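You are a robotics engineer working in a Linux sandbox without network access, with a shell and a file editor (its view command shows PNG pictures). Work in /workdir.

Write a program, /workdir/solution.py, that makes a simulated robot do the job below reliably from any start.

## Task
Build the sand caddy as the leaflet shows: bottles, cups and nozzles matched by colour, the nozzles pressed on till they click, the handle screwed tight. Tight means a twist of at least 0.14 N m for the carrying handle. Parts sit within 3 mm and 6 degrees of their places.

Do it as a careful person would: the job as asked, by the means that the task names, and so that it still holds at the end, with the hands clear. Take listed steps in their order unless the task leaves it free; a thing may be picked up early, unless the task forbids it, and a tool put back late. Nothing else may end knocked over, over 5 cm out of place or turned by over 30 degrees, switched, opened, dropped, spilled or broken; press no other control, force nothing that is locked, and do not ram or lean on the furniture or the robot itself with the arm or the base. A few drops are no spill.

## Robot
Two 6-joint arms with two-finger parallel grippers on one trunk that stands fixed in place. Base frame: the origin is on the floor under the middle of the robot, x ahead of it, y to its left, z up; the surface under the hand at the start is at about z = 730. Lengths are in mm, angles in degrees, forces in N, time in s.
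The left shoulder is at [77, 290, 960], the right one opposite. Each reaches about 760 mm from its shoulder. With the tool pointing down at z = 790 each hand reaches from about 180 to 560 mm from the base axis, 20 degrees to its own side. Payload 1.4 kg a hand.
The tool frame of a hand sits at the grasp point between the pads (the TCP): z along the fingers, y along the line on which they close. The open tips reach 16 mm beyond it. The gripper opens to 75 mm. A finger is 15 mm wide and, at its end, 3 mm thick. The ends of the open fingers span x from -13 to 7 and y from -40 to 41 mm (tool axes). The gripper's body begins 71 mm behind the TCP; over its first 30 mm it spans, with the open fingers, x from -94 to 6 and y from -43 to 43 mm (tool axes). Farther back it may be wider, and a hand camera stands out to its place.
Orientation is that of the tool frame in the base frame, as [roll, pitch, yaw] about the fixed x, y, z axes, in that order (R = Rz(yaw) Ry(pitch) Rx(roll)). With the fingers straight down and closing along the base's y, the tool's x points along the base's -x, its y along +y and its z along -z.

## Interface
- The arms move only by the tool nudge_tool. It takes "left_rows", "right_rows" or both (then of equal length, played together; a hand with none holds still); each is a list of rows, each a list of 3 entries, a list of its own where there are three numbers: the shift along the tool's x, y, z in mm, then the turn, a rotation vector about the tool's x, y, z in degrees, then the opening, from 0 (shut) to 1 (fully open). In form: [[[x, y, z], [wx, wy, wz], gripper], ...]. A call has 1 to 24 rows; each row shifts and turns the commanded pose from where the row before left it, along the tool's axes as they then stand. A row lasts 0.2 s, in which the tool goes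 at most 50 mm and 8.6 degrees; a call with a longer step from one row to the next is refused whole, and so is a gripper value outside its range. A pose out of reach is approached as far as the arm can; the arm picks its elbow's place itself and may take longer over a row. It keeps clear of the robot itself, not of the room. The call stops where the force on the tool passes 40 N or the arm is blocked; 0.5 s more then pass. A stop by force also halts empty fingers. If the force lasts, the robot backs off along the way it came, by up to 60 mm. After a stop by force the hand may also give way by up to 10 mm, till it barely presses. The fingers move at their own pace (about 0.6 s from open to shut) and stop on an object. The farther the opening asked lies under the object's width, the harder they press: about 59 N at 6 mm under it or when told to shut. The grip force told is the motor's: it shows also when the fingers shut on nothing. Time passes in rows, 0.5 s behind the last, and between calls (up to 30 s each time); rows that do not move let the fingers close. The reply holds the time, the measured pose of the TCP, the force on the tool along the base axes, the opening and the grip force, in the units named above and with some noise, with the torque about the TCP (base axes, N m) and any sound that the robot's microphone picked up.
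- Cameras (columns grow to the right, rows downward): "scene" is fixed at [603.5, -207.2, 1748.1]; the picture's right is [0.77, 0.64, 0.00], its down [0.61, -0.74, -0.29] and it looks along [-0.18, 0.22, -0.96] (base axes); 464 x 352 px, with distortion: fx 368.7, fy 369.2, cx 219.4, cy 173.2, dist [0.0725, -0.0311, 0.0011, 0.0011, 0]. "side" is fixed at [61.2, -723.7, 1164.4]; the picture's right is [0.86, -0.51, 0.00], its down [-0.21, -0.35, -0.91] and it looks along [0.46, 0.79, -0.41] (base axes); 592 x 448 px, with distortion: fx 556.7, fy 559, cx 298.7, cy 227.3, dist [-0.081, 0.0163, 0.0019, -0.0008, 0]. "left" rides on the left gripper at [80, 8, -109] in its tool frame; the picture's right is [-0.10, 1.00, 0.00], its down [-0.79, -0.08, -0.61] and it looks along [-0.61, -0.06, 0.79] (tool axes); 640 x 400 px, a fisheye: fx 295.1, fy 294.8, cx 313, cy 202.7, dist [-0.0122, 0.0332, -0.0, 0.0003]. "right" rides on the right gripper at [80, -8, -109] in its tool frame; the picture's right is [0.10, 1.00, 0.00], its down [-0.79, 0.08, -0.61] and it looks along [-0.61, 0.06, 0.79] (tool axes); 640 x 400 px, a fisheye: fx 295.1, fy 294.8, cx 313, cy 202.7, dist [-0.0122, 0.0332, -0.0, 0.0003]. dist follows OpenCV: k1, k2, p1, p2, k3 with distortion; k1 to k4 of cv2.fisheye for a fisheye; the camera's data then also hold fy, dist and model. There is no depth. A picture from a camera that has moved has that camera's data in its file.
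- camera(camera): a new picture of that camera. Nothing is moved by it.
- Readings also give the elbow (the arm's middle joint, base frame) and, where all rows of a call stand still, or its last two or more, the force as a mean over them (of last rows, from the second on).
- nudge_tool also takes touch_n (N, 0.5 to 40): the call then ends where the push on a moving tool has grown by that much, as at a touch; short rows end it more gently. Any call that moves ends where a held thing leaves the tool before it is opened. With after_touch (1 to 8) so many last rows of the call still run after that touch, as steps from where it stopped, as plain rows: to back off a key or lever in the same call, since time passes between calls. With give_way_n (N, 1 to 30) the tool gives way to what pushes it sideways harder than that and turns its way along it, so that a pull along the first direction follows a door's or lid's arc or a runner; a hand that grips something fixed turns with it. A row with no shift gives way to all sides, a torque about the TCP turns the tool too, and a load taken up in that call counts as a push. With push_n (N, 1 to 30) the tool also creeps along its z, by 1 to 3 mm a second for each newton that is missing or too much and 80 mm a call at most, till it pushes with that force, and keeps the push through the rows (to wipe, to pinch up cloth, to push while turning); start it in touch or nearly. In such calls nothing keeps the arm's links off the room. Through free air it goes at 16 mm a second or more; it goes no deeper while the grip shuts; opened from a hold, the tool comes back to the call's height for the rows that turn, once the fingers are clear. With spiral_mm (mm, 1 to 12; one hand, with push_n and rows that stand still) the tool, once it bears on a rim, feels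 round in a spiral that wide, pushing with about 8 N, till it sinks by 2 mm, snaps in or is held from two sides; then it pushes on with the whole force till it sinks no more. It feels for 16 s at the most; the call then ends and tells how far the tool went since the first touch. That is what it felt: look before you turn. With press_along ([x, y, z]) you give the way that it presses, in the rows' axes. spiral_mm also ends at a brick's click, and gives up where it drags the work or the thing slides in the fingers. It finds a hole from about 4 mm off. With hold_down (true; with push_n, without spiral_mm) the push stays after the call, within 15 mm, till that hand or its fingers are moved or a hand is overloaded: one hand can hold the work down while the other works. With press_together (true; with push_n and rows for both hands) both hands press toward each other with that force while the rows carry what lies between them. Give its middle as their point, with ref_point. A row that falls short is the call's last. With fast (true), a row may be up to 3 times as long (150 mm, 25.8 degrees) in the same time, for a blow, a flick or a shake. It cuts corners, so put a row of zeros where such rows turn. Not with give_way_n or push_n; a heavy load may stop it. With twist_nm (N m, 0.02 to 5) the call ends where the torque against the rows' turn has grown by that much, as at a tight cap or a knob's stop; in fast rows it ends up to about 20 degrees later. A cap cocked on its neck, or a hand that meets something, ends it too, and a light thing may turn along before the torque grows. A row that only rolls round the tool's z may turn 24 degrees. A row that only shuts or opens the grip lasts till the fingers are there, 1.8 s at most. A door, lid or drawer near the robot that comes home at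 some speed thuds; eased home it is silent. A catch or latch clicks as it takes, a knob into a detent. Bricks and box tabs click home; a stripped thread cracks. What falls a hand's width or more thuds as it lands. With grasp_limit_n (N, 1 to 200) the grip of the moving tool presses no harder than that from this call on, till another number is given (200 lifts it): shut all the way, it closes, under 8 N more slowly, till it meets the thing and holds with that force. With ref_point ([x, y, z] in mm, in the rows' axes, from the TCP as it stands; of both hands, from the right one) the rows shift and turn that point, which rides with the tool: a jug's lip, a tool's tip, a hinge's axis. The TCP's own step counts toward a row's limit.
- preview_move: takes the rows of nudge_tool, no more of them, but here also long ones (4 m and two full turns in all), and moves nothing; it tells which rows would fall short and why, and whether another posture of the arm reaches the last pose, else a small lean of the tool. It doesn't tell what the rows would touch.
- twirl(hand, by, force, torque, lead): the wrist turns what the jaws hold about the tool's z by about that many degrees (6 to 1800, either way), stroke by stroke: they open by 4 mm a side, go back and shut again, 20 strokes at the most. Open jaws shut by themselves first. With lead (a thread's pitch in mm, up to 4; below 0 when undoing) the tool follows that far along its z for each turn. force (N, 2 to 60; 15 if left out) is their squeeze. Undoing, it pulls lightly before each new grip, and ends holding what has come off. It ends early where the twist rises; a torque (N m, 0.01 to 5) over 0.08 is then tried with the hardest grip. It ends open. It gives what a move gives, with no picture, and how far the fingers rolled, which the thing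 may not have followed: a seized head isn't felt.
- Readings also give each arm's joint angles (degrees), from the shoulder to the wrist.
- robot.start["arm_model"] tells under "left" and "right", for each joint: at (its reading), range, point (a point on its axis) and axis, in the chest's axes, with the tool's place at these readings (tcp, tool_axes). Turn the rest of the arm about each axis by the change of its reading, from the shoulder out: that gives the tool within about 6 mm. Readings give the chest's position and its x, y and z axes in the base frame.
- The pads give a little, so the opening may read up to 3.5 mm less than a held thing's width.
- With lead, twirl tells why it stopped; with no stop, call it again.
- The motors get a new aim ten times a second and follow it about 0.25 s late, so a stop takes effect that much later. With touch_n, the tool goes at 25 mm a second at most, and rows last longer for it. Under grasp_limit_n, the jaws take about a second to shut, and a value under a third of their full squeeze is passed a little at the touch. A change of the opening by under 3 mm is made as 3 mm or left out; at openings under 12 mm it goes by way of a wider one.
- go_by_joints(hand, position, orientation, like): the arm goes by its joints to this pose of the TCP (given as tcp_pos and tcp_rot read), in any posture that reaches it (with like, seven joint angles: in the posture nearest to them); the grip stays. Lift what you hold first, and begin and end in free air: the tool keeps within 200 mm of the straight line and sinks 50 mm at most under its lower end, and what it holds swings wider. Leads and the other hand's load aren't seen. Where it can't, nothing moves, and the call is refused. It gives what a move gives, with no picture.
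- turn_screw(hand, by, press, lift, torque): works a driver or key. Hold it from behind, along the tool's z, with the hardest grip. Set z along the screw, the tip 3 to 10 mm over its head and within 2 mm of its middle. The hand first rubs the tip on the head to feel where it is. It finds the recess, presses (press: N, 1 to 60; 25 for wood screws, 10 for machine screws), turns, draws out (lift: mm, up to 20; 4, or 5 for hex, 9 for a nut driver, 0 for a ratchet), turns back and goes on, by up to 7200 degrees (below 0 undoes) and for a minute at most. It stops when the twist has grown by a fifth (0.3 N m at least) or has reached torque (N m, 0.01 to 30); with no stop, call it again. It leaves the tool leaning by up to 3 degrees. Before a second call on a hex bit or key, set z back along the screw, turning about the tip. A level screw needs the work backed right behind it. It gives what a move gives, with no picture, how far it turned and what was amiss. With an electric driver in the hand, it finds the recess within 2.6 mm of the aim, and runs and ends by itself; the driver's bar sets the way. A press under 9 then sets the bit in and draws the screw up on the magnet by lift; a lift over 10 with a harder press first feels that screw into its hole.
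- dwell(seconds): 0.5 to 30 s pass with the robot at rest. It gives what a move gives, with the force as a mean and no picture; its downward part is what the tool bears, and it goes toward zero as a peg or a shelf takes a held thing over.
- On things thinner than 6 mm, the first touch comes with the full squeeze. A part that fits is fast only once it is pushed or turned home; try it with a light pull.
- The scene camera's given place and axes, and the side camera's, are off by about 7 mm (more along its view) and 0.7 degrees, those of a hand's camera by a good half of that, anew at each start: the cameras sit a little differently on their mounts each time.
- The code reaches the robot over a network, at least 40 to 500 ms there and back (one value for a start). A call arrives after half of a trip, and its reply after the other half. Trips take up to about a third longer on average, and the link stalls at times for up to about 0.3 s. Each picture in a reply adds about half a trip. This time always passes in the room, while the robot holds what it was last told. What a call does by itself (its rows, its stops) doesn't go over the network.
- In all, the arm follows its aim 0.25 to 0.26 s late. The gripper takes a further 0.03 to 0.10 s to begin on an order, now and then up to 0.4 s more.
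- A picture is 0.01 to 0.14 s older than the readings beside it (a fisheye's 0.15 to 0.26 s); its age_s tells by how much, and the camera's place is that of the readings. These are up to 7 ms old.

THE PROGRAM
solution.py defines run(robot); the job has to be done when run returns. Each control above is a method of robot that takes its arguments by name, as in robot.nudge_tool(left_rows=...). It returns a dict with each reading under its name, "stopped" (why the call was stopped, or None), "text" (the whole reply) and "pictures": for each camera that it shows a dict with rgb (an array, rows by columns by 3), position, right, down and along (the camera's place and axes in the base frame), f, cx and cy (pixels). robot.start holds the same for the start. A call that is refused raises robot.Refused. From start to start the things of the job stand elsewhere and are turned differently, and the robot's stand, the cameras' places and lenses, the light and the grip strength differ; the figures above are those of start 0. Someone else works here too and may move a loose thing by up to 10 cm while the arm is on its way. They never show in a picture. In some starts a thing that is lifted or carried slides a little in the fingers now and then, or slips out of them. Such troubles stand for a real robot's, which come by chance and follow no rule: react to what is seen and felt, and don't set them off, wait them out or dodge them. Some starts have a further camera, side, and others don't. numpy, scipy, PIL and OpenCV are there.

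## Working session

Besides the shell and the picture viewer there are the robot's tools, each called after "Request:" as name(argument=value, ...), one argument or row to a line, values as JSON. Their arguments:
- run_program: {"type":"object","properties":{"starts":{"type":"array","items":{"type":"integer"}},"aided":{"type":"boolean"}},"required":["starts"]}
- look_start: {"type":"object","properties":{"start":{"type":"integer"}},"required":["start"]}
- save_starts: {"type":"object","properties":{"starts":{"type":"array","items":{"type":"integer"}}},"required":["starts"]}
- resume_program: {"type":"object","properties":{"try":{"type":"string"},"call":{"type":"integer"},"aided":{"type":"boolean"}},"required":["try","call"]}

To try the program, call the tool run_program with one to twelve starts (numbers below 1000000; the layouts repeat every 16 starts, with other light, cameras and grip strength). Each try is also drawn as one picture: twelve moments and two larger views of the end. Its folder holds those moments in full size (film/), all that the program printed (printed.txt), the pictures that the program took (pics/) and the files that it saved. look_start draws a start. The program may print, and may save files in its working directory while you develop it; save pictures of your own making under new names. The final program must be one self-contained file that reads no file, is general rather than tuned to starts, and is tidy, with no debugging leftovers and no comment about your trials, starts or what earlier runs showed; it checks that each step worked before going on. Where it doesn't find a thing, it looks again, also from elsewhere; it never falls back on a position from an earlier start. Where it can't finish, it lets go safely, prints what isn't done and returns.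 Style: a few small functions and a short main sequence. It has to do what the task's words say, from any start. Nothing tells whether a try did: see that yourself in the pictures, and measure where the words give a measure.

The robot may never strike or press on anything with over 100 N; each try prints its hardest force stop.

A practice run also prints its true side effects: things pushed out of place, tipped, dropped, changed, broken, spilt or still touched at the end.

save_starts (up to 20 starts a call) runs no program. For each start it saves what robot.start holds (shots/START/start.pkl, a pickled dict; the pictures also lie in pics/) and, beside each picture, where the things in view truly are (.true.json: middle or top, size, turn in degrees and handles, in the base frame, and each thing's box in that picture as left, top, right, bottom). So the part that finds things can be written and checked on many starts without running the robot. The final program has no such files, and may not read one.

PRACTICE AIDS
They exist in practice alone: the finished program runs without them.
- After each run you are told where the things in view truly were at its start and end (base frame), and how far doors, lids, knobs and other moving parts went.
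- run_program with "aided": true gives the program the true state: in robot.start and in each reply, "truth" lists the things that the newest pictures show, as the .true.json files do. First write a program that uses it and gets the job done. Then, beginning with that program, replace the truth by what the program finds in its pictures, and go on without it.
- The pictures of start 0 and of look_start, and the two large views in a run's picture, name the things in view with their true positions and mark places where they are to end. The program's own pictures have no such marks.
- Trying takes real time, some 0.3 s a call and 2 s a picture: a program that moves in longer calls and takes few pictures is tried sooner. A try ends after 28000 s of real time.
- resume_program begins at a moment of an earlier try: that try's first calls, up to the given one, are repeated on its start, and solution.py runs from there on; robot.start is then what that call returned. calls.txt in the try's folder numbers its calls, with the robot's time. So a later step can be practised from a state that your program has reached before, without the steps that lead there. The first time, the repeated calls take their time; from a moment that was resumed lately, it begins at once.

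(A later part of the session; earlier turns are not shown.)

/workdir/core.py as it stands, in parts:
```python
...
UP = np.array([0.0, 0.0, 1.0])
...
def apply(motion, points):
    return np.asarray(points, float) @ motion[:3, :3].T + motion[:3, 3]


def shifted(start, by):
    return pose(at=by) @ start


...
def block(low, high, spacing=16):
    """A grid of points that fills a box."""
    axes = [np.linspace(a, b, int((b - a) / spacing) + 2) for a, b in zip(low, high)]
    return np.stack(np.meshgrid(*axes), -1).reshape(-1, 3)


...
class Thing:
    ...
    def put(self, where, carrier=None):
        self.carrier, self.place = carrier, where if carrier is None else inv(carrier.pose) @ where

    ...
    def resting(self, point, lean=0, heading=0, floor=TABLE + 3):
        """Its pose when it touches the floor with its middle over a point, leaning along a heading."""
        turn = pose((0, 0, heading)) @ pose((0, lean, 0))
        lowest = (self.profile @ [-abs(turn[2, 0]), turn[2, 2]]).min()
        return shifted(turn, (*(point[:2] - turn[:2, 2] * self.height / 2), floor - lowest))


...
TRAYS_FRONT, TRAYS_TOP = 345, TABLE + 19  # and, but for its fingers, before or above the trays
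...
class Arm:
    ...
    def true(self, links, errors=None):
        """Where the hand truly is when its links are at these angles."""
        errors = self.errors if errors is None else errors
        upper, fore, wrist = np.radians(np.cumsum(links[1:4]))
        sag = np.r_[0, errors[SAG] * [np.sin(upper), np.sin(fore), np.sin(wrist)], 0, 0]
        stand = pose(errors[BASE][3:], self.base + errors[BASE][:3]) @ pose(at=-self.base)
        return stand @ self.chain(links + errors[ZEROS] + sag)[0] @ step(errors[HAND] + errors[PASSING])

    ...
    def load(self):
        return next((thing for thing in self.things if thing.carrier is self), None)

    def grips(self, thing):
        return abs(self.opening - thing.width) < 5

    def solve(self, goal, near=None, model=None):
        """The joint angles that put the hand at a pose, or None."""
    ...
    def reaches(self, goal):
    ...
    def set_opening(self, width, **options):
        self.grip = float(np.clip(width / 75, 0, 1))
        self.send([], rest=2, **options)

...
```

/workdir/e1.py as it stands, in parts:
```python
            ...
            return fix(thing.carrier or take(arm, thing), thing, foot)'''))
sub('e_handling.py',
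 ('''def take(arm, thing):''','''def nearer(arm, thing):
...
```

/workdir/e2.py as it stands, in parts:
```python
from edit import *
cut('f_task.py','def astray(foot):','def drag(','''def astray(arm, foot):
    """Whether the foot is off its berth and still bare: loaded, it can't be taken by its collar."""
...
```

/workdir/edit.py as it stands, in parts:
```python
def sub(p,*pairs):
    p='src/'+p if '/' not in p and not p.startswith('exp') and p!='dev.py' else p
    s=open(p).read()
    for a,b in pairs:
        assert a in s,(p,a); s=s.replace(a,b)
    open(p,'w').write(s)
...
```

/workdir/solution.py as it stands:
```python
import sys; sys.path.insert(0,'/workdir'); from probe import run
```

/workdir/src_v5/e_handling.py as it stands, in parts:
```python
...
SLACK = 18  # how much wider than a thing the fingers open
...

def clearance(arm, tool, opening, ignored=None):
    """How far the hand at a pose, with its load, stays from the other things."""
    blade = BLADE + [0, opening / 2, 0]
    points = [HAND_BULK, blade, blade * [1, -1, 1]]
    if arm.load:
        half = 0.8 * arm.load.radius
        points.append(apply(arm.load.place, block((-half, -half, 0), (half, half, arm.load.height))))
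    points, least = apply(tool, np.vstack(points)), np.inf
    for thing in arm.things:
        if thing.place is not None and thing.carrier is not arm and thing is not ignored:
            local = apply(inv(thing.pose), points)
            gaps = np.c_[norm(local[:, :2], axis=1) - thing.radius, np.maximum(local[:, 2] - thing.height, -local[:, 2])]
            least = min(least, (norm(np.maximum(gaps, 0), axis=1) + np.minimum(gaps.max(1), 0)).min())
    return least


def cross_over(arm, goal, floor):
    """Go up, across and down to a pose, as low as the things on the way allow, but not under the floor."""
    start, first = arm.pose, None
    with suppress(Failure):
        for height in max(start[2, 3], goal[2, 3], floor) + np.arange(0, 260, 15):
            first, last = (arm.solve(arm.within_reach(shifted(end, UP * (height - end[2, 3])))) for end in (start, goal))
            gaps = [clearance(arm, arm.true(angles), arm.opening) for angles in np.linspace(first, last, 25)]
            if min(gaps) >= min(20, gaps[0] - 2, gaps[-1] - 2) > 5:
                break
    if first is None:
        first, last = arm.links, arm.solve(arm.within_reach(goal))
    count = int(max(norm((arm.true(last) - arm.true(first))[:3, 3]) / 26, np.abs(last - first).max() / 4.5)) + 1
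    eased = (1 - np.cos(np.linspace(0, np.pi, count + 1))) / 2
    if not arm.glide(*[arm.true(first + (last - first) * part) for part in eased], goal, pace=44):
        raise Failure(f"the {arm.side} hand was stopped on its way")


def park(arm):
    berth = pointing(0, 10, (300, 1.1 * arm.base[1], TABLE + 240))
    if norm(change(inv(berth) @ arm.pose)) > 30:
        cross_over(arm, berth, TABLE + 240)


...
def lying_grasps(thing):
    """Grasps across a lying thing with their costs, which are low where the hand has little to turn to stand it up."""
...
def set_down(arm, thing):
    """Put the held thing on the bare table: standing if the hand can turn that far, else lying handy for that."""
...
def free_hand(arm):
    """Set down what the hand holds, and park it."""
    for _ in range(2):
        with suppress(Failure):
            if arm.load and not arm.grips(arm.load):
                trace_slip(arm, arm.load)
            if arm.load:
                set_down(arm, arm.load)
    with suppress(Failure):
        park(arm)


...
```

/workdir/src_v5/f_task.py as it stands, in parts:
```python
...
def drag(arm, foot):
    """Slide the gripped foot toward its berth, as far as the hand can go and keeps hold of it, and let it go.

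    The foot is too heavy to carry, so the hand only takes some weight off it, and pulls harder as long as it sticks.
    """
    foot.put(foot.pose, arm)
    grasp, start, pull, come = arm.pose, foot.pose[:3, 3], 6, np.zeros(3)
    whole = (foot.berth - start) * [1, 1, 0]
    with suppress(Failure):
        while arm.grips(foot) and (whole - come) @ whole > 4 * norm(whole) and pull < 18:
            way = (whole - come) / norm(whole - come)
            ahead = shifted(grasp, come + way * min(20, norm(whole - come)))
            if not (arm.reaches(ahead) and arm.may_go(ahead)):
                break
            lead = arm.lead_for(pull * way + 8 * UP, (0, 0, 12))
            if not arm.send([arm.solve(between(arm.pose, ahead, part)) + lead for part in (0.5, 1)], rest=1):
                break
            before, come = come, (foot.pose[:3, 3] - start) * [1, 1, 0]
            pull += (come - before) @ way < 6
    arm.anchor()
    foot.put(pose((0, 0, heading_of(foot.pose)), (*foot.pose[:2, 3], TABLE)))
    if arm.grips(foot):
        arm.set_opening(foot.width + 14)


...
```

View /workdir/pics/m.png

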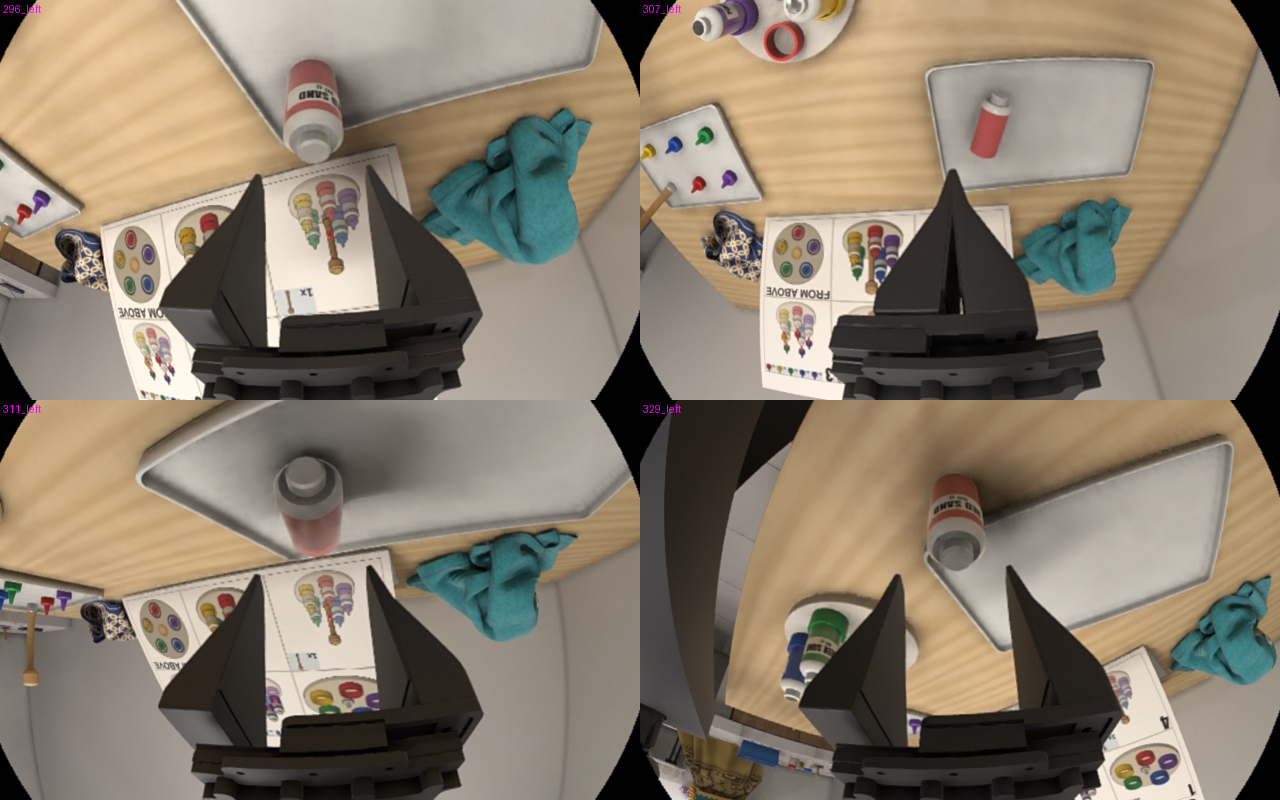

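```bash
cd /workdir && cat > probe.py <<'EOF'
def run(robot):
    print({k:v for k,v in robot.start.items() if k in ('t','left_tcp_pos','left_tcp_rot','left_wrist_force','left_opening')})
    r=robot.camera(camera='left'); robot.camera(camera='scene')
EOF
```

```text
(no output)
```

Request:
resume_program(
  try="046_start113",
  call=280,
  aided=true,
)

```text
start 113: the program ran to its end; ended at 371 s after 2 calls; force stops 0; side effects: caddy bottle red is still touched; picture: runs/048_start113/film.png
truly, at the start (base frame, mm): caddy foot middle [526.0, -56.0, 747.0], turned 85.0 degrees; red sand bottle middle [562.0, 167.0, 772.0], turned -137.0 degrees; yellow sand bottle middle [551.0, 354.0, 772.0], turned -62.0 degrees; green sand bottle middle [558.0, 261.0, 772.0], turned -87.0 degrees; blue sand bottle middle [453.0, 319.0, 772.0], turned 74.0 degrees; purple sand bottle middle [475.0, 210.0, 772.0], turned -62.0 degrees; red nozzle middle [553.0, -314.0, 749.0], turned -90.0 degrees; yellow nozzle middle [467.0, -401.0, 749.0], turned -90.0 degrees; green nozzle middle [468.0, -231.0, 749.0], turned -90.0 degrees; blue nozzle middle [469.0, -315.0, 749.0], turned -90.0 degrees; purple nozzle middle [551.0, -229.0, 749.0], turned -90.0 degrees; carrying handle middle [553.0, -409.0, 812.0], turned -90.0 degrees; bottle tray middle [516.0, 258.0, 737.0], turned -87.0 degrees; nozzle tray middle [513.0, -319.0, 738.0], turned -90.0 degrees
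truly, at the end (base frame, mm): caddy foot middle [317.0, -27.0, 747.0], turned 83.0 degrees; red sand bottle middle [501.0, 187.0, 771.0], turned -107.0 degrees; yellow sand bottle middle [339.0, 24.0, 782.0], turned -92.0 degrees; green sand bottle middle [275.0, 12.0, 782.0], turned -174.0 degrees; blue sand bottle middle [268.0, -53.0, 782.0], turned -27.0 degrees; purple sand bottle middle [327.0, -81.0, 782.0], turned -104.0 degrees; red nozzle middle [553.0, -314.0, 749.0], turned -90.0 degrees; yellow nozzle middle [467.0, -401.0, 749.0], turned -90.0 degrees; green nozzle middle [468.0, -231.0, 749.0], turned -90.0 degrees; blue nozzle middle [469.0, -315.0, 749.0], turned -90.0 degrees; purple nozzle middle [551.0, -229.0, 749.0], turned -90.0 degrees; carrying handle middle [553.0, -409.0, 812.0], turned -90.0 degrees; bottle tray middle [516.0, 258.0, 737.0], turned -87.0 degrees; teal t-shirt middle [751.0, 345.0, 762.0], its own corners (two of the hem, then the upper outer ends) [[672.0, 340.0, 731.0], [744.0, 349.0, 731.0], [800.0, 247.0, 731.0], [696.0, 422.0, 731.0]], the middle of its top edge [835.0, 323.0, 735.0], 20% lying open; caddy leaflet middle [746.0, 4.0, 863.0], turned -90.0 degrees; nozzle tray middle [513.0, -319.0, 738.0], turned -90.0 degrees
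{'t': 370.4, 'left_tcp_pos': [481.8, 189.2, 785.0], 'left_tcp_rot': [177.5, 45.8, 162.3], 'left_wrist_force': [0.1, -0.8, -2.4], 'left_opening': 32.5}
```

Request:
resume_program(
  try="046_start113",
  call=282,
  aided=true,
)

```text
start 113: the program ran to its end; ended at 377 s after 2 calls; force stops 0; side effects: caddy bottle red is still touched; picture: runs/049_start113/film.png
truly, at the start (base frame, mm): caddy foot middle [526.0, -56.0, 747.0], turned 85.0 degrees; red sand bottle middle [562.0, 167.0, 772.0], turned -137.0 degrees; yellow sand bottle middle [551.0, 354.0, 772.0], turned -62.0 degrees; green sand bottle middle [558.0, 261.0, 772.0], turned -87.0 degrees; blue sand bottle middle [453.0, 319.0, 772.0], turned 74.0 degrees; purple sand bottle middle [475.0, 210.0, 772.0], turned -62.0 degrees; red nozzle middle [553.0, -314.0, 749.0], turned -90.0 degrees; yellow nozzle middle [467.0, -401.0, 749.0], turned -90.0 degrees; green nozzle middle [468.0, -231.0, 749.0], turned -90.0 degrees; blue nozzle middle [469.0, -315.0, 749.0], turned -90.0 degrees; purple nozzle middle [551.0, -229.0, 749.0], turned -90.0 degrees; carrying handle middle [553.0, -409.0, 812.0], turned -90.0 degrees; bottle tray middle [516.0, 258.0, 737.0], turned -87.0 degrees; nozzle tray middle [513.0, -319.0, 738.0], turned -90.0 degrees
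truly, at the end (base frame, mm): caddy foot middle [317.0, -27.0, 747.0], turned 83.0 degrees; red sand bottle middle [292.0, 200.0, 815.0], turned -145.0 degrees; yellow sand bottle middle [339.0, 24.0, 782.0], turned -92.0 degrees; green sand bottle middle [275.0, 12.0, 782.0], turned -174.0 degrees; blue sand bottle middle [268.0, -53.0, 782.0], turned -27.0 degrees; purple sand bottle middle [327.0, -81.0, 782.0], turned -104.0 degrees; red nozzle middle [553.0, -314.0, 749.0], turned -90.0 degrees; yellow nozzle middle [467.0, -401.0, 749.0], turned -90.0 degrees; green nozzle middle [468.0, -231.0, 749.0], turned -90.0 degrees; blue nozzle middle [469.0, -315.0, 749.0], turned -90.0 degrees; purple nozzle middle [551.0, -229.0, 749.0], turned -90.0 degrees; carrying handle middle [553.0, -409.0, 812.0], turned -90.0 degrees; bottle tray middle [433.0, 242.0, 737.0], turned -111.0 degrees; nozzle tray middle [513.0, -319.0, 738.0], turned -90.0 degrees
{'t': 376.9, 'left_tcp_pos': [287.7, 195.9, 828.9], 'left_tcp_rot': [178.8, -41.9, 154.3], 'left_wrist_force': [-2.9, 0.7, -0.4], 'left_opening': 32.5}
```

```bash
cd /workdir && python3 - <<'EOF'
from edit import *
sub('e_handling.py',
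('''def clearance(arm, tool, opening, ignored=None):
    """How far the hand at a pose, with its load, stays from the other things."""''',
'''def clearance(arm, tool, opening, ignored=None, ground=0):
    """How far the hand at a pose, with its load, stays from the other things and from a ground level."""'''),
('''    points, least = apply(tool, np.vstack(points)), np.inf
''','''    points = apply(tool, np.vstack(points))
    least = points[:, 2].min() - ground
'''),
('''gaps = [clearance(arm, arm.true(angles), arm.opening) for angles''','''gaps = [clearance(arm, arm.true(angles), arm.opening, ground=TRAYS_TOP) for angles'''),
('''    """Set down what the hand holds, and park it."""
''','''    """Set down what the hand carries, let go of anything else, and park it."""
'''),
('''    with suppress(Failure):
        park(arm)
''','''    if arm.grip == 0 and not arm.load:
        arm.set_opening(arm.opening + SLACK)
    with suppress(Failure):
        park(arm)
'''))
sub('f_task.py',('''    if arm.grips(foot):
        arm.set_opening(foot.width + 14)
''','''    arm.set_opening(foot.width + 14)
'''))
EOF
python3 build.py
cat > dip.py <<'EOF'
# offline: lowest point of the hand and load on the way from a lying grasp to the set-down pose
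import pickle, numpy as np, core
from core import *
n,arms=pickle.load(open('runs/040_start7009/before_green_bottle.pkl','rb')); left,right=arms
b=left.things[3]
for t in left.things[1:6]:
    if t is not b: t.put(None)
b.put(b.resting(np.array([505.,190.]),90,165))
g=[t for c,t in sorted(lying_grasps(b),key=lambda o:o[0]) if left.reaches(t)][0]
left.links=left.solve(g); b.put(b.pose,left); left.links=left.solve(shifted(g,UP*25)); left.opening=33
left.may_go=lambda *a: True
def glide(*goals,**kw):
    print('glide',len(goals),'lowest',round(min(clearance(left,t,33,ground=0) if False else apply(t@b.place,block((-13,-13,0),(13,13,77)))[:,2].min() for t in goals[:-1] or goals),1),'tcp z',[round(t[2,3]) for t in goals][::3]); left.links=left.solve(goals[-1]); return True
left.glide=glide; left.set_opening=lambda *a,**k: None; core.park=lambda a: None
set_down(left,b)
EOF
python3 dip.py; sed -i 's/, ground=TRAYS_TOP)/, ground=0)/' core.py; python3 dip.py; python3 build.py
```

```text
glide 15 lowest 783.6 tcp z [885, 862, 836, 856, 883]
glide 1 lowest 728.0 tcp z [785]
glide 1 lowest 482.0 tcp z [840]
glide 15 lowest 738.7 tcp z [840, 817, 791, 811, 838]
glide 1 lowest 728.0 tcp z [785]
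glide 1 lowest 482.0 tcp z [840]
```

```bash
cd /workdir && echo "import sys; sys.path.insert(0,'/workdir'); from full import run" > solution.py; df -h /workdir | tail -1
```

```text
/dev/vda        252G  7.6G   74G  10% /
```

Request:
run_program(
  starts=[116,113,7011,7012,7013,7014,7015,7016,7017,7018,7019,7020],
  aided=true,
)

```text
start 116: the program ran to its end; ended at 885 s after 582 calls; force stops 0; side effects: none; picture: runs/050_start116/film.png
truly, at the start (base frame, mm): caddy foot middle [492.0, 107.0, 747.0], turned -105.0 degrees; red sand bottle middle [542.0, 311.0, 772.0], turned -142.0 degrees; yellow sand bottle middle [550.0, 498.0, 772.0], turned -67.0 degrees; green sand bottle middle [548.0, 404.0, 772.0], turned -92.0 degrees; blue sand bottle middle [449.0, 445.0, 772.0], turned 112.0 degrees; purple sand bottle middle [460.0, 362.0, 772.0], turned -67.0 degrees; red nozzle middle [554.0, -173.0, 749.0], turned -91.0 degrees; yellow nozzle middle [467.0, -259.0, 749.0], turned -91.0 degrees; green nozzle middle [471.0, -89.0, 749.0], turned -91.0 degrees; blue nozzle middle [470.0, -173.0, 749.0], turned -91.0 degrees; purple nozzle middle [554.0, -88.0, 749.0], turned -91.0 degrees; carrying handle middle [552.0, -268.0, 812.0], turned -91.0 degrees; bottle tray middle [506.0, 406.0, 737.0], turned -92.0 degrees; nozzle tray middle [514.0, -178.0, 738.0], turned -91.0 degrees
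truly, at the end (base frame, mm): caddy foot middle [324.0, 58.0, 747.0], turned -101.0 degrees; red sand bottle middle [268.0, 70.0, 782.0], turned 130.0 degrees; yellow sand bottle middle [296.0, 10.0, 782.0], turned -159.0 degrees; green sand bottle middle [361.0, 16.0, 782.0], turned -167.0 degrees; blue sand bottle middle [374.0, 81.0, 782.0], turned 57.0 degrees; purple sand bottle middle [316.0, 114.0, 782.0], turned -112.0 degrees; red nozzle middle [268.0, 70.0, 827.0], turned -83.0 degrees; yellow nozzle middle [296.0, 10.0, 827.0], turned -43.0 degrees; green nozzle middle [361.0, 16.0, 827.0], turned -71.0 degrees; blue nozzle middle [374.0, 81.0, 827.0], turned -56.0 degrees; purple nozzle middle [316.0, 114.0, 827.0], turned -54.0 degrees; carrying handle middle [324.0, 58.0, 829.0], turned -39.0 degrees; bottle tray middle [506.0, 406.0, 737.0], turned -92.0 degrees; nozzle tray middle [514.0, -178.0, 738.0], turned -91.0 degrees
The sand caddy is built.

start 113: the program ran to its end; ended at 861 s after 639 calls; force stops 0; side effects: none; picture: runs/050_start113/film.png
truly, at the start (base frame, mm): caddy foot middle [526.0, -56.0, 747.0], turned 85.0 degrees; red sand bottle middle [562.0, 167.0, 772.0], turned -137.0 degrees; yellow sand bottle middle [551.0, 354.0, 772.0], turned -62.0 degrees; green sand bottle middle [558.0, 261.0, 772.0], turned -87.0 degrees; blue sand bottle middle [453.0, 319.0, 772.0], turned 74.0 degrees; purple sand bottle middle [475.0, 210.0, 772.0], turned -62.0 degrees; red nozzle middle [553.0, -314.0, 749.0], turned -90.0 degrees; yellow nozzle middle [467.0, -401.0, 749.0], turned -90.0 degrees; green nozzle middle [468.0, -231.0, 749.0], turned -90.0 degrees; blue nozzle middle [469.0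, -315.0, 749.0], turned -90.0 degrees; purple nozzle middle [551.0, -229.0, 749.0], turned -90.0 degrees; carrying handle middle [553.0, -409.0, 812.0], turned -90.0 degrees; bottle tray middle [516.0, 258.0, 737.0], turned -87.0 degrees; nozzle tray middle [513.0, -319.0, 738.0], turned -90.0 degrees
truly, at the end (base frame, mm): caddy foot middle [315.0, -27.0, 747.0], turned 83.0 degrees; red sand bottle middle [370.0, -34.0, 782.0], turned -169.0 degrees; yellow sand bottle middle [338.0, 24.0, 782.0], turned -93.0 degrees; green sand bottle middle [273.0, 11.0, 782.0], turned -175.0 degrees; blue sand bottle middle [265.0, -54.0, 782.0], turned -27.0 degrees; purple sand bottle middle [326.0, -81.0, 782.0], turned -104.0 degrees; red nozzle middle [370.0, -34.0, 828.0], turned -87.0 degrees; yellow nozzle middle [338.0, 24.0, 828.0], turned -27.0 degrees; green nozzle middle [273.0, 11.0, 827.0], turned -44.0 degrees; blue nozzle middle [265.0, -54.0, 827.0], turned -17.0 degrees; purple nozzle middle [326.0, -81.0, 827.0], turned -60.0 degrees; carrying handle middle [315.0, -27.0, 829.0], turned -33.0 degrees; nozzle tray middle [513.0, -319.0, 738.0], turned -90.0 degrees; bottle tray middle [516.0, 258.0, 737.0], turned -87.0 degrees
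The sand caddy is built.

start 7011: the program ran to its end; ended at 163 s after 109 calls; force stops 0; side effects: none; picture: runs/050_start7011/film.png
truly, at the start (base frame, mm): caddy foot middle [491.0, 37.0, 747.0], turned -93.0 degrees; red sand bottle middle [557.0, 235.0, 772.0], turned -139.0 degrees; yellow sand bottle middle [554.0, 423.0, 772.0], turned -64.0 degrees; green sand bottle middle [558.0, 329.0, 772.0], turned -89.0 degrees; blue sand bottle middle [333.0, 336.0, 768.0], turned 150.0 degrees; purple sand bottle middle [472.0, 282.0, 772.0], turned -64.0 degrees; red nozzle middle [544.0, -227.0, 749.0], turned -92.0 degrees; yellow nozzle middle [455.0, -312.0, 749.0], turned -92.0 degrees; green nozzle middle [461.0, -142.0, 749.0], turned -92.0 degrees; blue nozzle middle [460.0, -226.0, 749.0], turned -92.0 degrees; purple nozzle middle [544.0, -142.0, 749.0], turned -92.0 degrees; carrying handle middle [541.0, -322.0, 812.0], turned -92.0 degrees; nozzle tray middle [504.0, -231.0, 738.0], turned -92.0 degrees; bottle tray middle [516.0, 329.0, 737.0], turned -89.0 degrees; batik mat middle [730.0, -292.0, 754.0], its own corners [[811.0, -251.0, 731.0], [729.0, -390.0, 733.0], [788.0, -340.0, 754.0], [672.0, -224.0, 731.0]], 22% lying open
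truly, at the end (base frame, mm): caddy foot middle [315.0, 19.0, 747.0], turned -87.0 degrees; red sand bottle middle [557.0, 235.0, 772.0], turned -139.0 degrees; yellow sand bottle middle [554.0, 423.0, 772.0], turned -64.0 degrees; green sand bottle middle [558.0, 329.0, 772.0], turned -89.0 degrees; blue sand bottle middle [333.0, 336.0, 768.0], turned 150.0 degrees; purple sand bottle middle [472.0, 282.0, 772.0], turned -64.0 degrees; red nozzle middle [544.0, -227.0, 749.0], turned -92.0 degrees; yellow nozzle middle [455.0, -312.0, 749.0], turned -92.0 degrees; green nozzle middle [461.0, -142.0, 749.0], turned -92.0 degrees; blue nozzle middle [460.0, -226.0, 749.0], turned -92.0 degrees; purple nozzle middle [544.0, -142.0, 749.0], turned -92.0 degrees; carrying handle middle [541.0, -322.0, 812.0], turned -92.0 degrees; bottle tray middle [516.0, 329.0, 737.0], turned -89.0 degrees; nozzle tray middle [504.0, -231.0, 738.0], turned -92.0 degrees
Stopped: the left hand can't reach [460. 308. 956.]. Not put on: purple bottle, blue bottle, green bottle, yellow bottle, red bottle, purple nozzle, blue nozzle, green nozzle, yellow nozzle, red nozzle, handle.

start 7012: the program ran to its end; ended at 1066 s after 708 calls; force stops 0; side effects: none; picture: runs/050_start7012/film.png
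truly, at the start (base frame, mm): caddy foot middle [492.0, 107.0, 747.0], turned -105.0 degrees; red sand bottle middle [542.0, 311.0, 772.0], turned -142.0 degrees; yellow sand bottle middle [550.0, 498.0, 772.0], turned -67.0 degrees; green sand bottle middle [548.0, 404.0, 772.0], turned -92.0 degrees; blue sand bottle middle [449.0, 445.0, 772.0], turned 112.0 degrees; purple sand bottle middle [460.0, 362.0, 772.0], turned -67.0 degrees; red nozzle middle [554.0, -173.0, 749.0], turned -91.0 degrees; yellow nozzle middle [467.0, -259.0, 749.0], turned -91.0 degrees; green nozzle middle [471.0, -89.0, 749.0], turned -91.0 degrees; blue nozzle middle [470.0, -173.0, 749.0], turned -91.0 degrees; purple nozzle middle [554.0, -88.0, 749.0], turned -91.0 degrees; carrying handle middle [552.0, -268.0, 812.0], turned -91.0 degrees; bottle tray middle [506.0, 406.0, 737.0], turned -92.0 degrees; nozzle tray middle [514.0, -178.0, 738.0], turned -91.0 degrees
truly, at the end (base frame, mm): caddy foot middle [324.0, 58.0, 747.0], turned -102.0 degrees; red sand bottle middle [269.0, 70.0, 782.0], turned 129.0 degrees; yellow sand bottle middle [295.0, 10.0, 782.0], turned -159.0 degrees; green sand bottle middle [361.0, 16.0, 782.0], turned -167.0 degrees; blue sand bottle middle [376.0, 81.0, 782.0], turned 58.0 degrees; purple sand bottle middle [318.0, 113.0, 782.0], turned -111.0 degrees; red nozzle middle [269.0, 70.0, 827.0], turned -83.0 degrees; yellow nozzle middle [295.0, 10.0, 828.0], turned -43.0 degrees; green nozzle middle [361.0, 16.0, 827.0], turned -72.0 degrees; blue nozzle middle [376.0, 81.0, 827.0], turned -56.0 degrees; purple nozzle middle [318.0, 113.0, 827.0], turned -53.0 degrees; carrying handle middle [324.0, 58.0, 829.0], turned -40.0 degrees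; bottle tray middle [506.0, 406.0, 737.0], turned -92.0 degrees; nozzle tray middle [514.0, -178.0, 738.0], turned -91.0 degrees
The sand caddy is built.

start 7013: the program ran to its end; ended at 1017 s after 656 calls; force stops 0; side effects: none; picture: runs/050_start7013/film.png
truly, at the start (base frame, mm): caddy foot middle [443.0, -34.0, 747.0], turned -80.0 degrees; red sand bottle middle [507.0, 167.0, 772.0], turned -139.0 degrees; yellow sand bottle middle [505.0, 355.0, 772.0], turned -64.0 degrees; green sand bottle middle [508.0, 261.0, 772.0], turned -89.0 degrees; blue sand bottle middle [339.0, 346.0, 768.0], turned 129.0 degrees; purple sand bottle middle [423.0, 214.0, 772.0], turned -64.0 degrees; red nozzle middle [505.0, -325.0, 749.0], turned -93.0 degrees; yellow nozzle middle [414.0, -407.0, 749.0], turned -93.0 degrees; green nozzle middle [425.0, -237.0, 749.0], turned -93.0 degrees; blue nozzle middle [421.0, -321.0, 749.0], turned -93.0 degrees; purple nozzle middle [508.0, -240.0, 749.0], turned -93.0 degrees; carrying handle middle [500.0, -420.0, 812.0], turned -93.0 degrees; nozzle tray middle [465.0, -328.0, 738.0], turned -93.0 degrees; bottle tray middle [466.0, 261.0, 737.0], turned -89.0 degrees; batik mat middle [680.0, -342.0, 754.0], its own corners [[761.0, -301.0, 731.0], [679.0, -440.0, 733.0], [738.0, -390.0, 754.0], [622.0, -274.0, 731.0]], 22% lying open; caddy leaflet middle [682.0, -4.0, 863.0], turned -88.0 degrees
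truly, at the end (base frame, mm): caddy foot middle [320.0, -20.0, 747.0], turned -86.0 degrees; red sand bottle middle [263.0, -24.0, 782.0], turned 160.0 degrees; yellow sand bottle middle [305.0, -74.0, 782.0], turned -129.0 degrees; green sand bottle middle [367.0, -50.0, 782.0], turned -132.0 degrees; blue sand bottle middle [363.0, 16.0, 782.0], turned 77.0 degrees; purple sand bottle middle [298.0, 32.0, 782.0], turned -99.0 degrees; red nozzle middle [263.0, -24.0, 827.0], turned -74.0 degrees; yellow nozzle middle [305.0, -74.0, 827.0], turned -31.0 degrees; green nozzle middle [367.0, -50.0, 827.0], turned -62.0 degrees; blue nozzle middle [363.0, 16.0, 827.0], turned -59.0 degrees; purple nozzle middle [298.0, 32.0, 827.0], turned -45.0 degrees; carrying handle middle [320.0, -20.0, 829.0], turned -31.0 degrees; nozzle tray middle [465.0, -328.0, 738.0], turned -93.0 degrees; bottle tray middle [466.0, 261.0, 737.0], turned -89.0 degrees; batik mat middle [680.0, -342.0, 754.0], its own corners [[761.0, -301.0, 731.0], [679.0, -440.0, 733.0], [738.0, -390.0, 754.0], [622.0, -274.0, 731.0]], 22% lying open
Trying again: the yellow bottle has slipped
The sand caddy is built.

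start 7014: the program ran to its end; ended at 972 s after 594 calls; force stops 0; side effects: none; picture: runs/050_start7014/film.png
truly, at the start (base frame, mm): caddy foot middle [461.0, 25.0, 747.0], turned -76.0 degrees; red sand bottle middle [503.0, 227.0, 772.0], turned -140.0 degrees; yellow sand bottle middle [503.0, 415.0, 772.0], turned -65.0 degrees; green sand bottle middle [505.0, 321.0, 772.0], turned -90.0 degrees; blue sand bottle middle [311.0, 332.0, 768.0], turned -59.0 degrees; purple sand bottle middle [419.0, 275.0, 772.0], turned -65.0 degrees; red nozzle middle [483.0, -246.0, 749.0], turned -97.0 degrees; yellow nozzle middle [387.0, -321.0, 749.0], turned -97.0 degrees; green nozzle middle [409.0, -152.0, 749.0], turned -97.0 degrees; blue nozzle middle [400.0, -236.0, 749.0], turned -97.0 degrees; purple nozzle middle [492.0, -161.0, 749.0], turned -97.0 degrees; carrying handle middle [471.0, -340.0, 812.0], turned -97.0 degrees; nozzle tray middle [443.0, -245.0, 738.0], turned -97.0 degrees; bottle tray middle [463.0, 321.0, 737.0], turned -90.0 degrees; caddy leaflet middle [727.0, 51.0, 863.0], turned -95.0 degrees
truly, at the end (base frame, mm): caddy foot middle [319.0, 6.0, 747.0], turned -73.0 degrees; red sand bottle middle [264.0, -11.0, 782.0], turned 113.0 degrees; yellow sand bottle middle [317.0, -50.0, 782.0], turned -133.0 degrees; green sand bottle middle [371.0, -13.0, 782.0], turned -138.0 degrees; blue sand bottle middle [352.0, 51.0, 782.0], turned -108.0 degrees; purple sand bottle middle [286.0, 52.0, 782.0], turned -107.0 degrees; red nozzle middle [264.0, -11.0, 827.0], turned -70.0 degrees; yellow nozzle middle [317.0, -50.0, 827.0], turned -122.0 degrees; green nozzle middle [371.0, -13.0, 827.0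], turned -77.0 degrees; blue nozzle middle [352.0, 51.0, 827.0], turned -57.0 degrees; purple nozzle middle [286.0, 52.0, 827.0], turned -58.0 degrees; carrying handle middle [319.0, 6.0, 829.0], turned -41.0 degrees; nozzle tray middle [443.0, -245.0, 738.0], turned -97.0 degrees; bottle tray middle [463.0, 321.0, 737.0], turned -90.0 degrees; batik mat middle [681.0, -292.0, 754.0], its own corners [[761.0, -251.0, 731.0], [679.0, -390.0, 733.0], [738.0, -340.0, 754.0], [622.0, -224.0, 731.0]], 22% lying open
The sand caddy is built.

start 7015: the program ran to its end; ended at 890 s after 633 calls; force stops 0; side effects: none; picture: runs/050_start7015/film.png
truly, at the start (base frame, mm): caddy foot middle [453.0, -96.0, 747.0], turned 148.0 degrees; red sand bottle middle [503.0, 127.0, 772.0], turned -140.0 degrees; yellow sand bottle middle [503.0, 315.0, 772.0], turned -65.0 degrees; green sand bottle middle [505.0, 221.0, 772.0], turned -90.0 degrees; blue sand bottle middle [278.0, 258.0, 768.0], turned 77.0 degrees; purple sand bottle middle [419.0, 175.0, 772.0], turned -65.0 degrees; red nozzle middle [486.0, -373.0, 749.0], turned -94.0 degrees; yellow nozzle middle [394.0, -453.0, 749.0], turned -94.0 degrees; green nozzle middle [407.0, -284.0, 749.0], turned -94.0 degrees; blue nozzle middle [402.0, -368.0, 749.0], turned -94.0 degrees; purple nozzle middle [490.0, -288.0, 749.0], turned -94.0 degrees; carrying handle middle [479.0, -467.0, 812.0], turned -94.0 degrees; nozzle tray middle [446.0, -375.0, 738.0], turned -94.0 degrees; bottle tray middle [463.0, 221.0, 737.0], turned -90.0 degrees; batik mat middle [680.0, -392.0, 754.0], its own corners [[761.0, -351.0, 731.0], [679.0, -490.0, 733.0], [738.0, -440.0, 754.0], [622.0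, -324.0, 731.0]], 22% lying open
truly, at the end (base frame, mm): caddy foot middle [319.0, -39.0, 747.0], turned 148.0 degrees; red sand bottle middle [349.0, 9.0, 782.0], turned -164.0 degrees; yellow sand bottle middle [282.0, 4.0, 782.0], turned -160.0 degrees; green sand bottle middle [267.0, -60.0, 782.0], turned -140.0 degrees; blue sand bottle middle [323.0, -94.0, 782.0], turned 115.0 degrees; purple sand bottle middle [373.0, -52.0, 782.0], turned -93.0 degrees; red nozzle middle [349.0, 9.0, 827.0], turned -97.0 degrees; yellow nozzle middle [282.0, 4.0, 827.0], turned -15.0 degrees; green nozzle middle [267.0, -60.0, 827.0], turned -47.0 degrees; blue nozzle middle [323.0, -94.0, 827.0], turned -25.0 degrees; purple nozzle middle [373.0, -52.0, 827.0], turned -58.0 degrees; carrying handle middle [319.0, -39.0, 829.0], turned -27.0 degrees; nozzle tray middle [446.0, -375.0, 738.0], turned -94.0 degrees; bottle tray middle [463.0, 221.0, 737.0], turned -90.0 degrees; batik mat middle [680.0, -392.0, 754.0], its own corners [[761.0, -351.0, 731.0], [679.0, -490.0, 733.0], [738.0, -440.0, 754.0], [622.0, -324.0, 731.0]], 22% lying open
Trying again: the blue bottle doesn't slide down
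The sand caddy is built.

start 7016: the program ran to its end; ended at 743 s after 532 calls; force stops 0; side effects: none; picture: runs/050_start7016/film.png
truly, at the start (base frame, mm): caddy foot middle [464.0, 32.0, 747.0], turned 7.0 degrees; red sand bottle middle [484.0, 225.0, 772.0], turned -144.0 degrees; yellow sand bottle middle [499.0, 413.0, 772.0], turned -69.0 degrees; green sand bottle middle [494.0, 319.0, 772.0], turned -94.0 degrees; blue sand bottle middle [431.0, 394.0, 772.0], turned -137.0 degrees; purple sand bottle middle [404.0, 280.0, 772.0], turned -69.0 degrees; red nozzle middle [487.0, -248.0, 749.0], turned -89.0 degrees; yellow nozzle middle [403.0, -337.0, 749.0], turned -89.0 degrees; green nozzle middle [400.0, -167.0, 749.0], turned -89.0 degrees; blue nozzle middle [403.0, -251.0, 749.0], turned -89.0 degrees; purple nozzle middle [483.0, -163.0, 749.0], turned -89.0 degrees; carrying handle middle [490.0, -343.0, 812.0], turned -89.0 degrees; bottle tray middle [452.0, 322.0, 737.0], turned -94.0 degrees; nozzle tray middle [447.0, -254.0, 738.0], turned -89.0 degrees; caddy leaflet middle [696.0, 30.0, 863.0], turned -91.0 degrees
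truly, at the end (base frame, mm): caddy foot middle [314.0, 24.0, 747.0], turned 1.0 degrees; red sand bottle middle [314.0, -32.0, 782.0], turned -166.0 degrees; yellow sand bottle middle [367.0, 8.0, 782.0], turned -125.0 degrees; green sand bottle middle [345.0, 70.0, 782.0], turned -136.0 degrees; blue sand bottle middle [280.0, 70.0, 782.0], turned 123.0 degrees; purple sand bottle middle [260.0, 7.0, 782.0], turned -119.0 degrees; red nozzle middle [314.0, -32.0, 828.0], turned -88.0 degrees; yellow nozzle middle [367.0, 7.0, 828.0], turned -34.0 degrees; green nozzle middle [345.0, 70.0, 827.0], turned -55.0 degrees; blue nozzle middle [280.0, 70.0, 827.0], turned -56.0 degrees; purple nozzle middle [260.0, 7.0, 828.0], turned -49.0 degrees; carrying handle middle [314.0, 24.0, 829.0], turned -31.0 degrees; bottle tray middle [452.0, 322.0, 737.0], turned -94.0 degrees; nozzle tray middle [447.0, -254.0, 738.0], turned -89.0 degrees; batik mat middle [681.0, -292.0, 754.0], its own corners [[761.0, -251.0, 731.0], [679.0, -390.0, 733.0], [738.0, -340.0, 754.0], [622.0, -224.0, 731.0]], 22% lying open
The sand caddy is built.

start 7017: the program ran to its end; ended at 902 s after 543 calls; force stops 0; side effects: none; picture: runs/050_start7017/film.png
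truly, at the start (base frame, mm): caddy foot middle [448.0, -19.0, 747.0], turned -60.0 degrees; red sand bottle middle [499.0, 162.0, 772.0], turned -144.0 degrees; yellow sand bottle middle [511.0, 350.0, 772.0], turned -69.0 degrees; green sand bottle middle [507.0, 256.0, 772.0], turned -94.0 degrees; blue sand bottle middle [398.0, 316.0, 772.0], turned 71.0 degrees; purple sand bottle middle [418.0, 215.0, 772.0], turned -69.0 degrees; red nozzle middle [490.0, -303.0, 749.0], turned -94.0 degrees; yellow nozzle middle [399.0, -385.0, 749.0], turned -94.0 degrees; green nozzle middle [411.0, -215.0, 749.0], turned -94.0 degrees; blue nozzle middle [407.0, -299.0, 749.0], turned -94.0 degrees; purple nozzle middle [494.0, -219.0, 749.0], turned -94.0 degrees; carrying handle middle [484.0, -398.0, 812.0], turned -94.0 degrees; bottle tray middle [465.0, 258.0, 737.0], turned -94.0 degrees; nozzle tray middle [450.0, -306.0, 738.0], turned -94.0 degrees; caddy leaflet middle [720.0, -25.0, 863.0], turned -91.0 degrees; batik mat middle [680.0, -342.0, 754.0], its own corners [[761.0, -301.0, 731.0], [679.0, -440.0, 733.0], [738.0, -390.0, 754.0], [622.0, -274.0, 731.0]], 22% lying open
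truly, at the end (base frame, mm): caddy foot middle [311.0, 2.0, 747.0], turned -62.0 degrees; red sand bottle middle [261.0, -26.0, 782.0], turned 156.0 degrees; yellow sand bottle middle [320.0, -54.0, 782.0], turned -107.0 degrees; green sand bottle middle [366.0, -6.0, 782.0], turned -133.0 degrees; blue sand bottle middle [335.0, 52.0, 782.0], turned 48.0 degrees; purple sand bottle middle [270.0, 41.0, 782.0], turned -108.0 degrees; red nozzle middle [261.0, -26.0, 827.0], turned -80.0 degrees; yellow nozzle middle [320.0, -54.0, 827.0], turned -37.0 degrees; green nozzle middle [366.0, -6.0, 827.0], turned -62.0 degrees; blue nozzle middle [335.0, 52.0, 827.0], turned -60.0 degrees; purple nozzle middle [270.0, 41.0, 827.0], turned -47.0 degrees; carrying handle middle [311.0, 2.0, 829.0], turned -31.0 degrees; nozzle tray middle [450.0, -306.0, 738.0], turned -94.0 degrees; bottle tray middle [465.0, 258.0, 737.0], turned -94.0 degrees; batik mat middle [680.0, -342.0, 754.0], its own corners [[761.0, -301.0, 731.0], [679.0, -440.0, 733.0], [738.0, -390.0, 754.0], [622.0, -274.0, 731.0]], 22% lying open
The sand caddy is built.

start 7018: the program ran to its end; ended at 909 s after 675 calls; force stops 0; side effects: none; picture: runs/050_start7018/film.png
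truly, at the start (base frame, mm): caddy foot middle [482.0, 63.0, 747.0], turned -88.0 degrees; red sand bottle middle [502.0, 217.0, 772.0], turned -141.0 degrees; yellow sand bottle middle [505.0, 404.0, 772.0], turned -66.0 degrees; green sand bottle middle [505.0, 310.0, 772.0], turned -91.0 degrees; blue sand bottle middle [223.0, 341.0, 768.0], turned 93.0 degrees; purple sand bottle middle [418.0, 266.0, 772.0], turned -66.0 degrees; red nozzle middle [500.0, -277.0, 749.0], turned -94.0 degrees; yellow nozzle middle [408.0, -358.0, 749.0], turned -94.0 degrees; green nozzle middle [420.0, -188.0, 749.0], turned -94.0 degrees; blue nozzle middle [416.0, -272.0, 749.0], turned -94.0 degrees; purple nozzle middle [503.0, -192.0, 749.0], turned -94.0 degrees; carrying handle middle [494.0, -371.0, 812.0], turned -94.0 degrees; nozzle tray middle [460.0, -279.0, 738.0], turned -94.0 degrees; bottle tray middle [463.0, 311.0, 737.0], turned -91.0 degrees
truly, at the end (base frame, mm): caddy foot middle [318.0, 30.0, 747.0], turned -84.0 degrees; red sand bottle middle [263.0, 24.0, 782.0], turned 156.0 degrees; yellow sand bottle middle [306.0, -25.0, 782.0], turned -130.0 degrees; green sand bottle middle [367.0, 3.0, 782.0], turned -136.0 degrees; blue sand bottle middle [359.0, 66.0, 782.0], turned 23.0 degrees; purple sand bottle middle [295.0, 81.0, 782.0], turned -103.0 degrees; red nozzle middle [263.0, 24.0, 827.0], turned -78.0 degrees; yellow nozzle middle [306.0, -25.0, 827.0], turned -33.0 degrees; green nozzle middle [367.0, 3.0, 827.0], turned -65.0 degrees; blue nozzle middle [359.0, 66.0, 827.0], turned -67.0 degrees; purple nozzle middle [295.0, 81.0, 828.0], turned -48.0 degrees; carrying handle middle [318.0, 30.0, 829.0], turned -28.0 degrees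; nozzle tray middle [460.0, -279.0, 738.0], turned -94.0 degrees; bottle tray middle [463.0, 311.0, 737.0], turned -91.0 degrees; batik mat middle [681.0, -292.0, 754.0], its own corners [[761.0, -251.0, 731.0], [679.0, -390.0, 733.0], [738.0, -340.0, 754.0], [622.0, -224.0, 731.0]], 22% lying open
The sand caddy is built.

start 7019: the program ran to its end; ended at 788 s after 584 calls; force stops 0; side effects: none; picture: runs/050_start7019/film.png
truly, at the start (base frame, mm): caddy foot middle [492.0, 79.0, 747.0], turned 44.0 degrees; red sand bottle middle [548.0, 270.0, 772.0], turned -136.0 degrees; yellow sand bottle middle [535.0, 458.0, 772.0], turned -61.0 degrees; green sand bottle middle [543.0, 364.0, 772.0], turned -86.0 degrees; blue sand bottle middle [353.0, 439.0, 768.0], turned 173.0 degrees; purple sand bottle middle [461.0, 312.0, 772.0], turned -61.0 degrees; red nozzle middle [554.0, -197.0, 749.0], turned -87.0 degrees; yellow nozzle middle [473.0, -288.0, 749.0], turned -87.0 degrees; green nozzle middle [464.0, -118.0, 749.0], turned -87.0 degrees; blue nozzle middle [470.0, -202.0, 749.0], turned -87.0 degrees; purple nozzle middle [547.0, -112.0, 749.0], turned -87.0 degrees; carrying handle middle [559.0, -292.0, 812.0], turned -87.0 degrees; nozzle tray middle [514.0, -204.0, 738.0], turned -87.0 degrees; bottle tray middle [501.0, 361.0, 737.0], turned -86.0 degrees; caddy leaflet middle [748.0, 67.0, 863.0], turned -90.0 degrees; batik mat middle [731.0, -242.0, 754.0], its own corners [[811.0, -201.0, 731.0], [729.0, -340.0, 733.0], [788.0, -290.0, 754.0], [672.0, -174.0, 731.0]], 22% lying open
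truly, at the end (base frame, mm): caddy foot middle [322.0, 40.0, 747.0], turned 47.0 degrees; red sand bottle middle [363.0, 1.0, 782.0], turned 142.0 degrees; yellow sand bottle middle [370.0, 67.0, 782.0], turned -117.0 degrees; green sand bottle middle [311.0, 96.0, 782.0], turned -153.0 degrees; blue sand bottle middle [265.0, 47.0, 782.0], turned 96.0 degrees; purple sand bottle middle [298.0, -11.0, 782.0], turned -116.0 degrees; red nozzle middle [363.0, 1.0, 827.0], turned -93.0 degrees; yellow nozzle middle [370.0, 67.0, 828.0], turned -38.0 degrees; green nozzle middle [311.0, 96.0, 827.0], turned -52.0 degrees; blue nozzle middle [265.0, 47.0, 827.0], turned -60.0 degrees; purple nozzle middle [298.0, -11.0, 827.0], turned -56.0 degrees; carrying handle middle [322.0, 40.0, 829.0], turned -35.0 degrees; bottle tray middle [501.0, 361.0, 737.0], turned -86.0 degrees; nozzle tray middle [514.0, -204.0, 738.0], turned -87.0 degrees
The sand caddy is built.

start 7020: the program ran to its end; ended at 859 s after 560 calls; force stops 0; side effects: none; picture: runs/050_start7020/film.png
truly, at the start (base frame, mm): caddy foot middle [465.0, 28.0, 747.0], turned -9.0 degrees; red sand bottle middle [503.0, 234.0, 772.0], turned -141.0 degrees; yellow sand bottle middle [507.0, 422.0, 772.0], turned -66.0 degrees; green sand bottle middle [507.0, 328.0, 772.0], turned -91.0 degrees; blue sand bottle middle [418.0, 366.0, 772.0], turned -143.0 degrees; purple sand bottle middle [420.0, 283.0, 772.0], turned -66.0 degrees; red nozzle middle [495.0, -277.0, 749.0], turned -92.0 degrees; yellow nozzle middle [406.0, -361.0, 749.0], turned -92.0 degrees; green nozzle middle [413.0, -191.0, 749.0], turned -92.0 degrees; blue nozzle middle [411.0,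 -275.0, 749.0], turned -92.0 degrees; purple nozzle middle [496.0, -192.0, 749.0], turned -92.0 degrees; carrying handle middle [492.0, -372.0, 812.0], turned -92.0 degrees; bottle tray middle [465.0, 329.0, 737.0], turned -91.0 degrees; nozzle tray middle [455.0, -281.0, 738.0], turned -92.0 degrees; caddy leaflet middle [680.0, 50.0, 863.0], turned -89.0 degrees
truly, at the end (base frame, mm): caddy foot middle [319.0, 14.0, 747.0], turned -9.0 degrees; red sand bottle middle [309.0, -42.0, 782.0], turned 174.0 degrees; yellow sand bottle middle [369.0, -12.0, 782.0], turned -126.0 degrees; green sand bottle middle [359.0, 53.0, 782.0], turned -134.0 degrees; blue sand bottle middle [293.0, 64.0, 782.0], turned 162.0 degrees; purple sand bottle middle [262.0, 4.0, 782.0], turned -118.0 degrees; red nozzle middle [309.0, -42.0, 828.0], turned -88.0 degrees; yellow nozzle middle [369.0, -12.0, 827.0], turned -37.0 degrees; green nozzle middle [359.0, 53.0, 827.0], turned -58.0 degrees; blue nozzle middle [293.0, 64.0, 827.0], turned -57.0 degrees; purple nozzle middle [262.0, 4.0, 827.0], turned -48.0 degrees; carrying handle middle [319.0, 14.0, 829.0], turned -31.0 degrees; nozzle tray middle [455.0, -281.0, 738.0], turned -92.0 degrees; bottle tray middle [465.0, 329.0, 737.0], turned -91.0 degrees; batik mat middle [681.0, -292.0, 754.0], its own corners [[761.0, -251.0, 731.0], [679.0, -390.0, 733.0], [738.0, -340.0, 754.0], [622.0, -224.0, 731.0]], 22% lying open
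The sand caddy is built.
```

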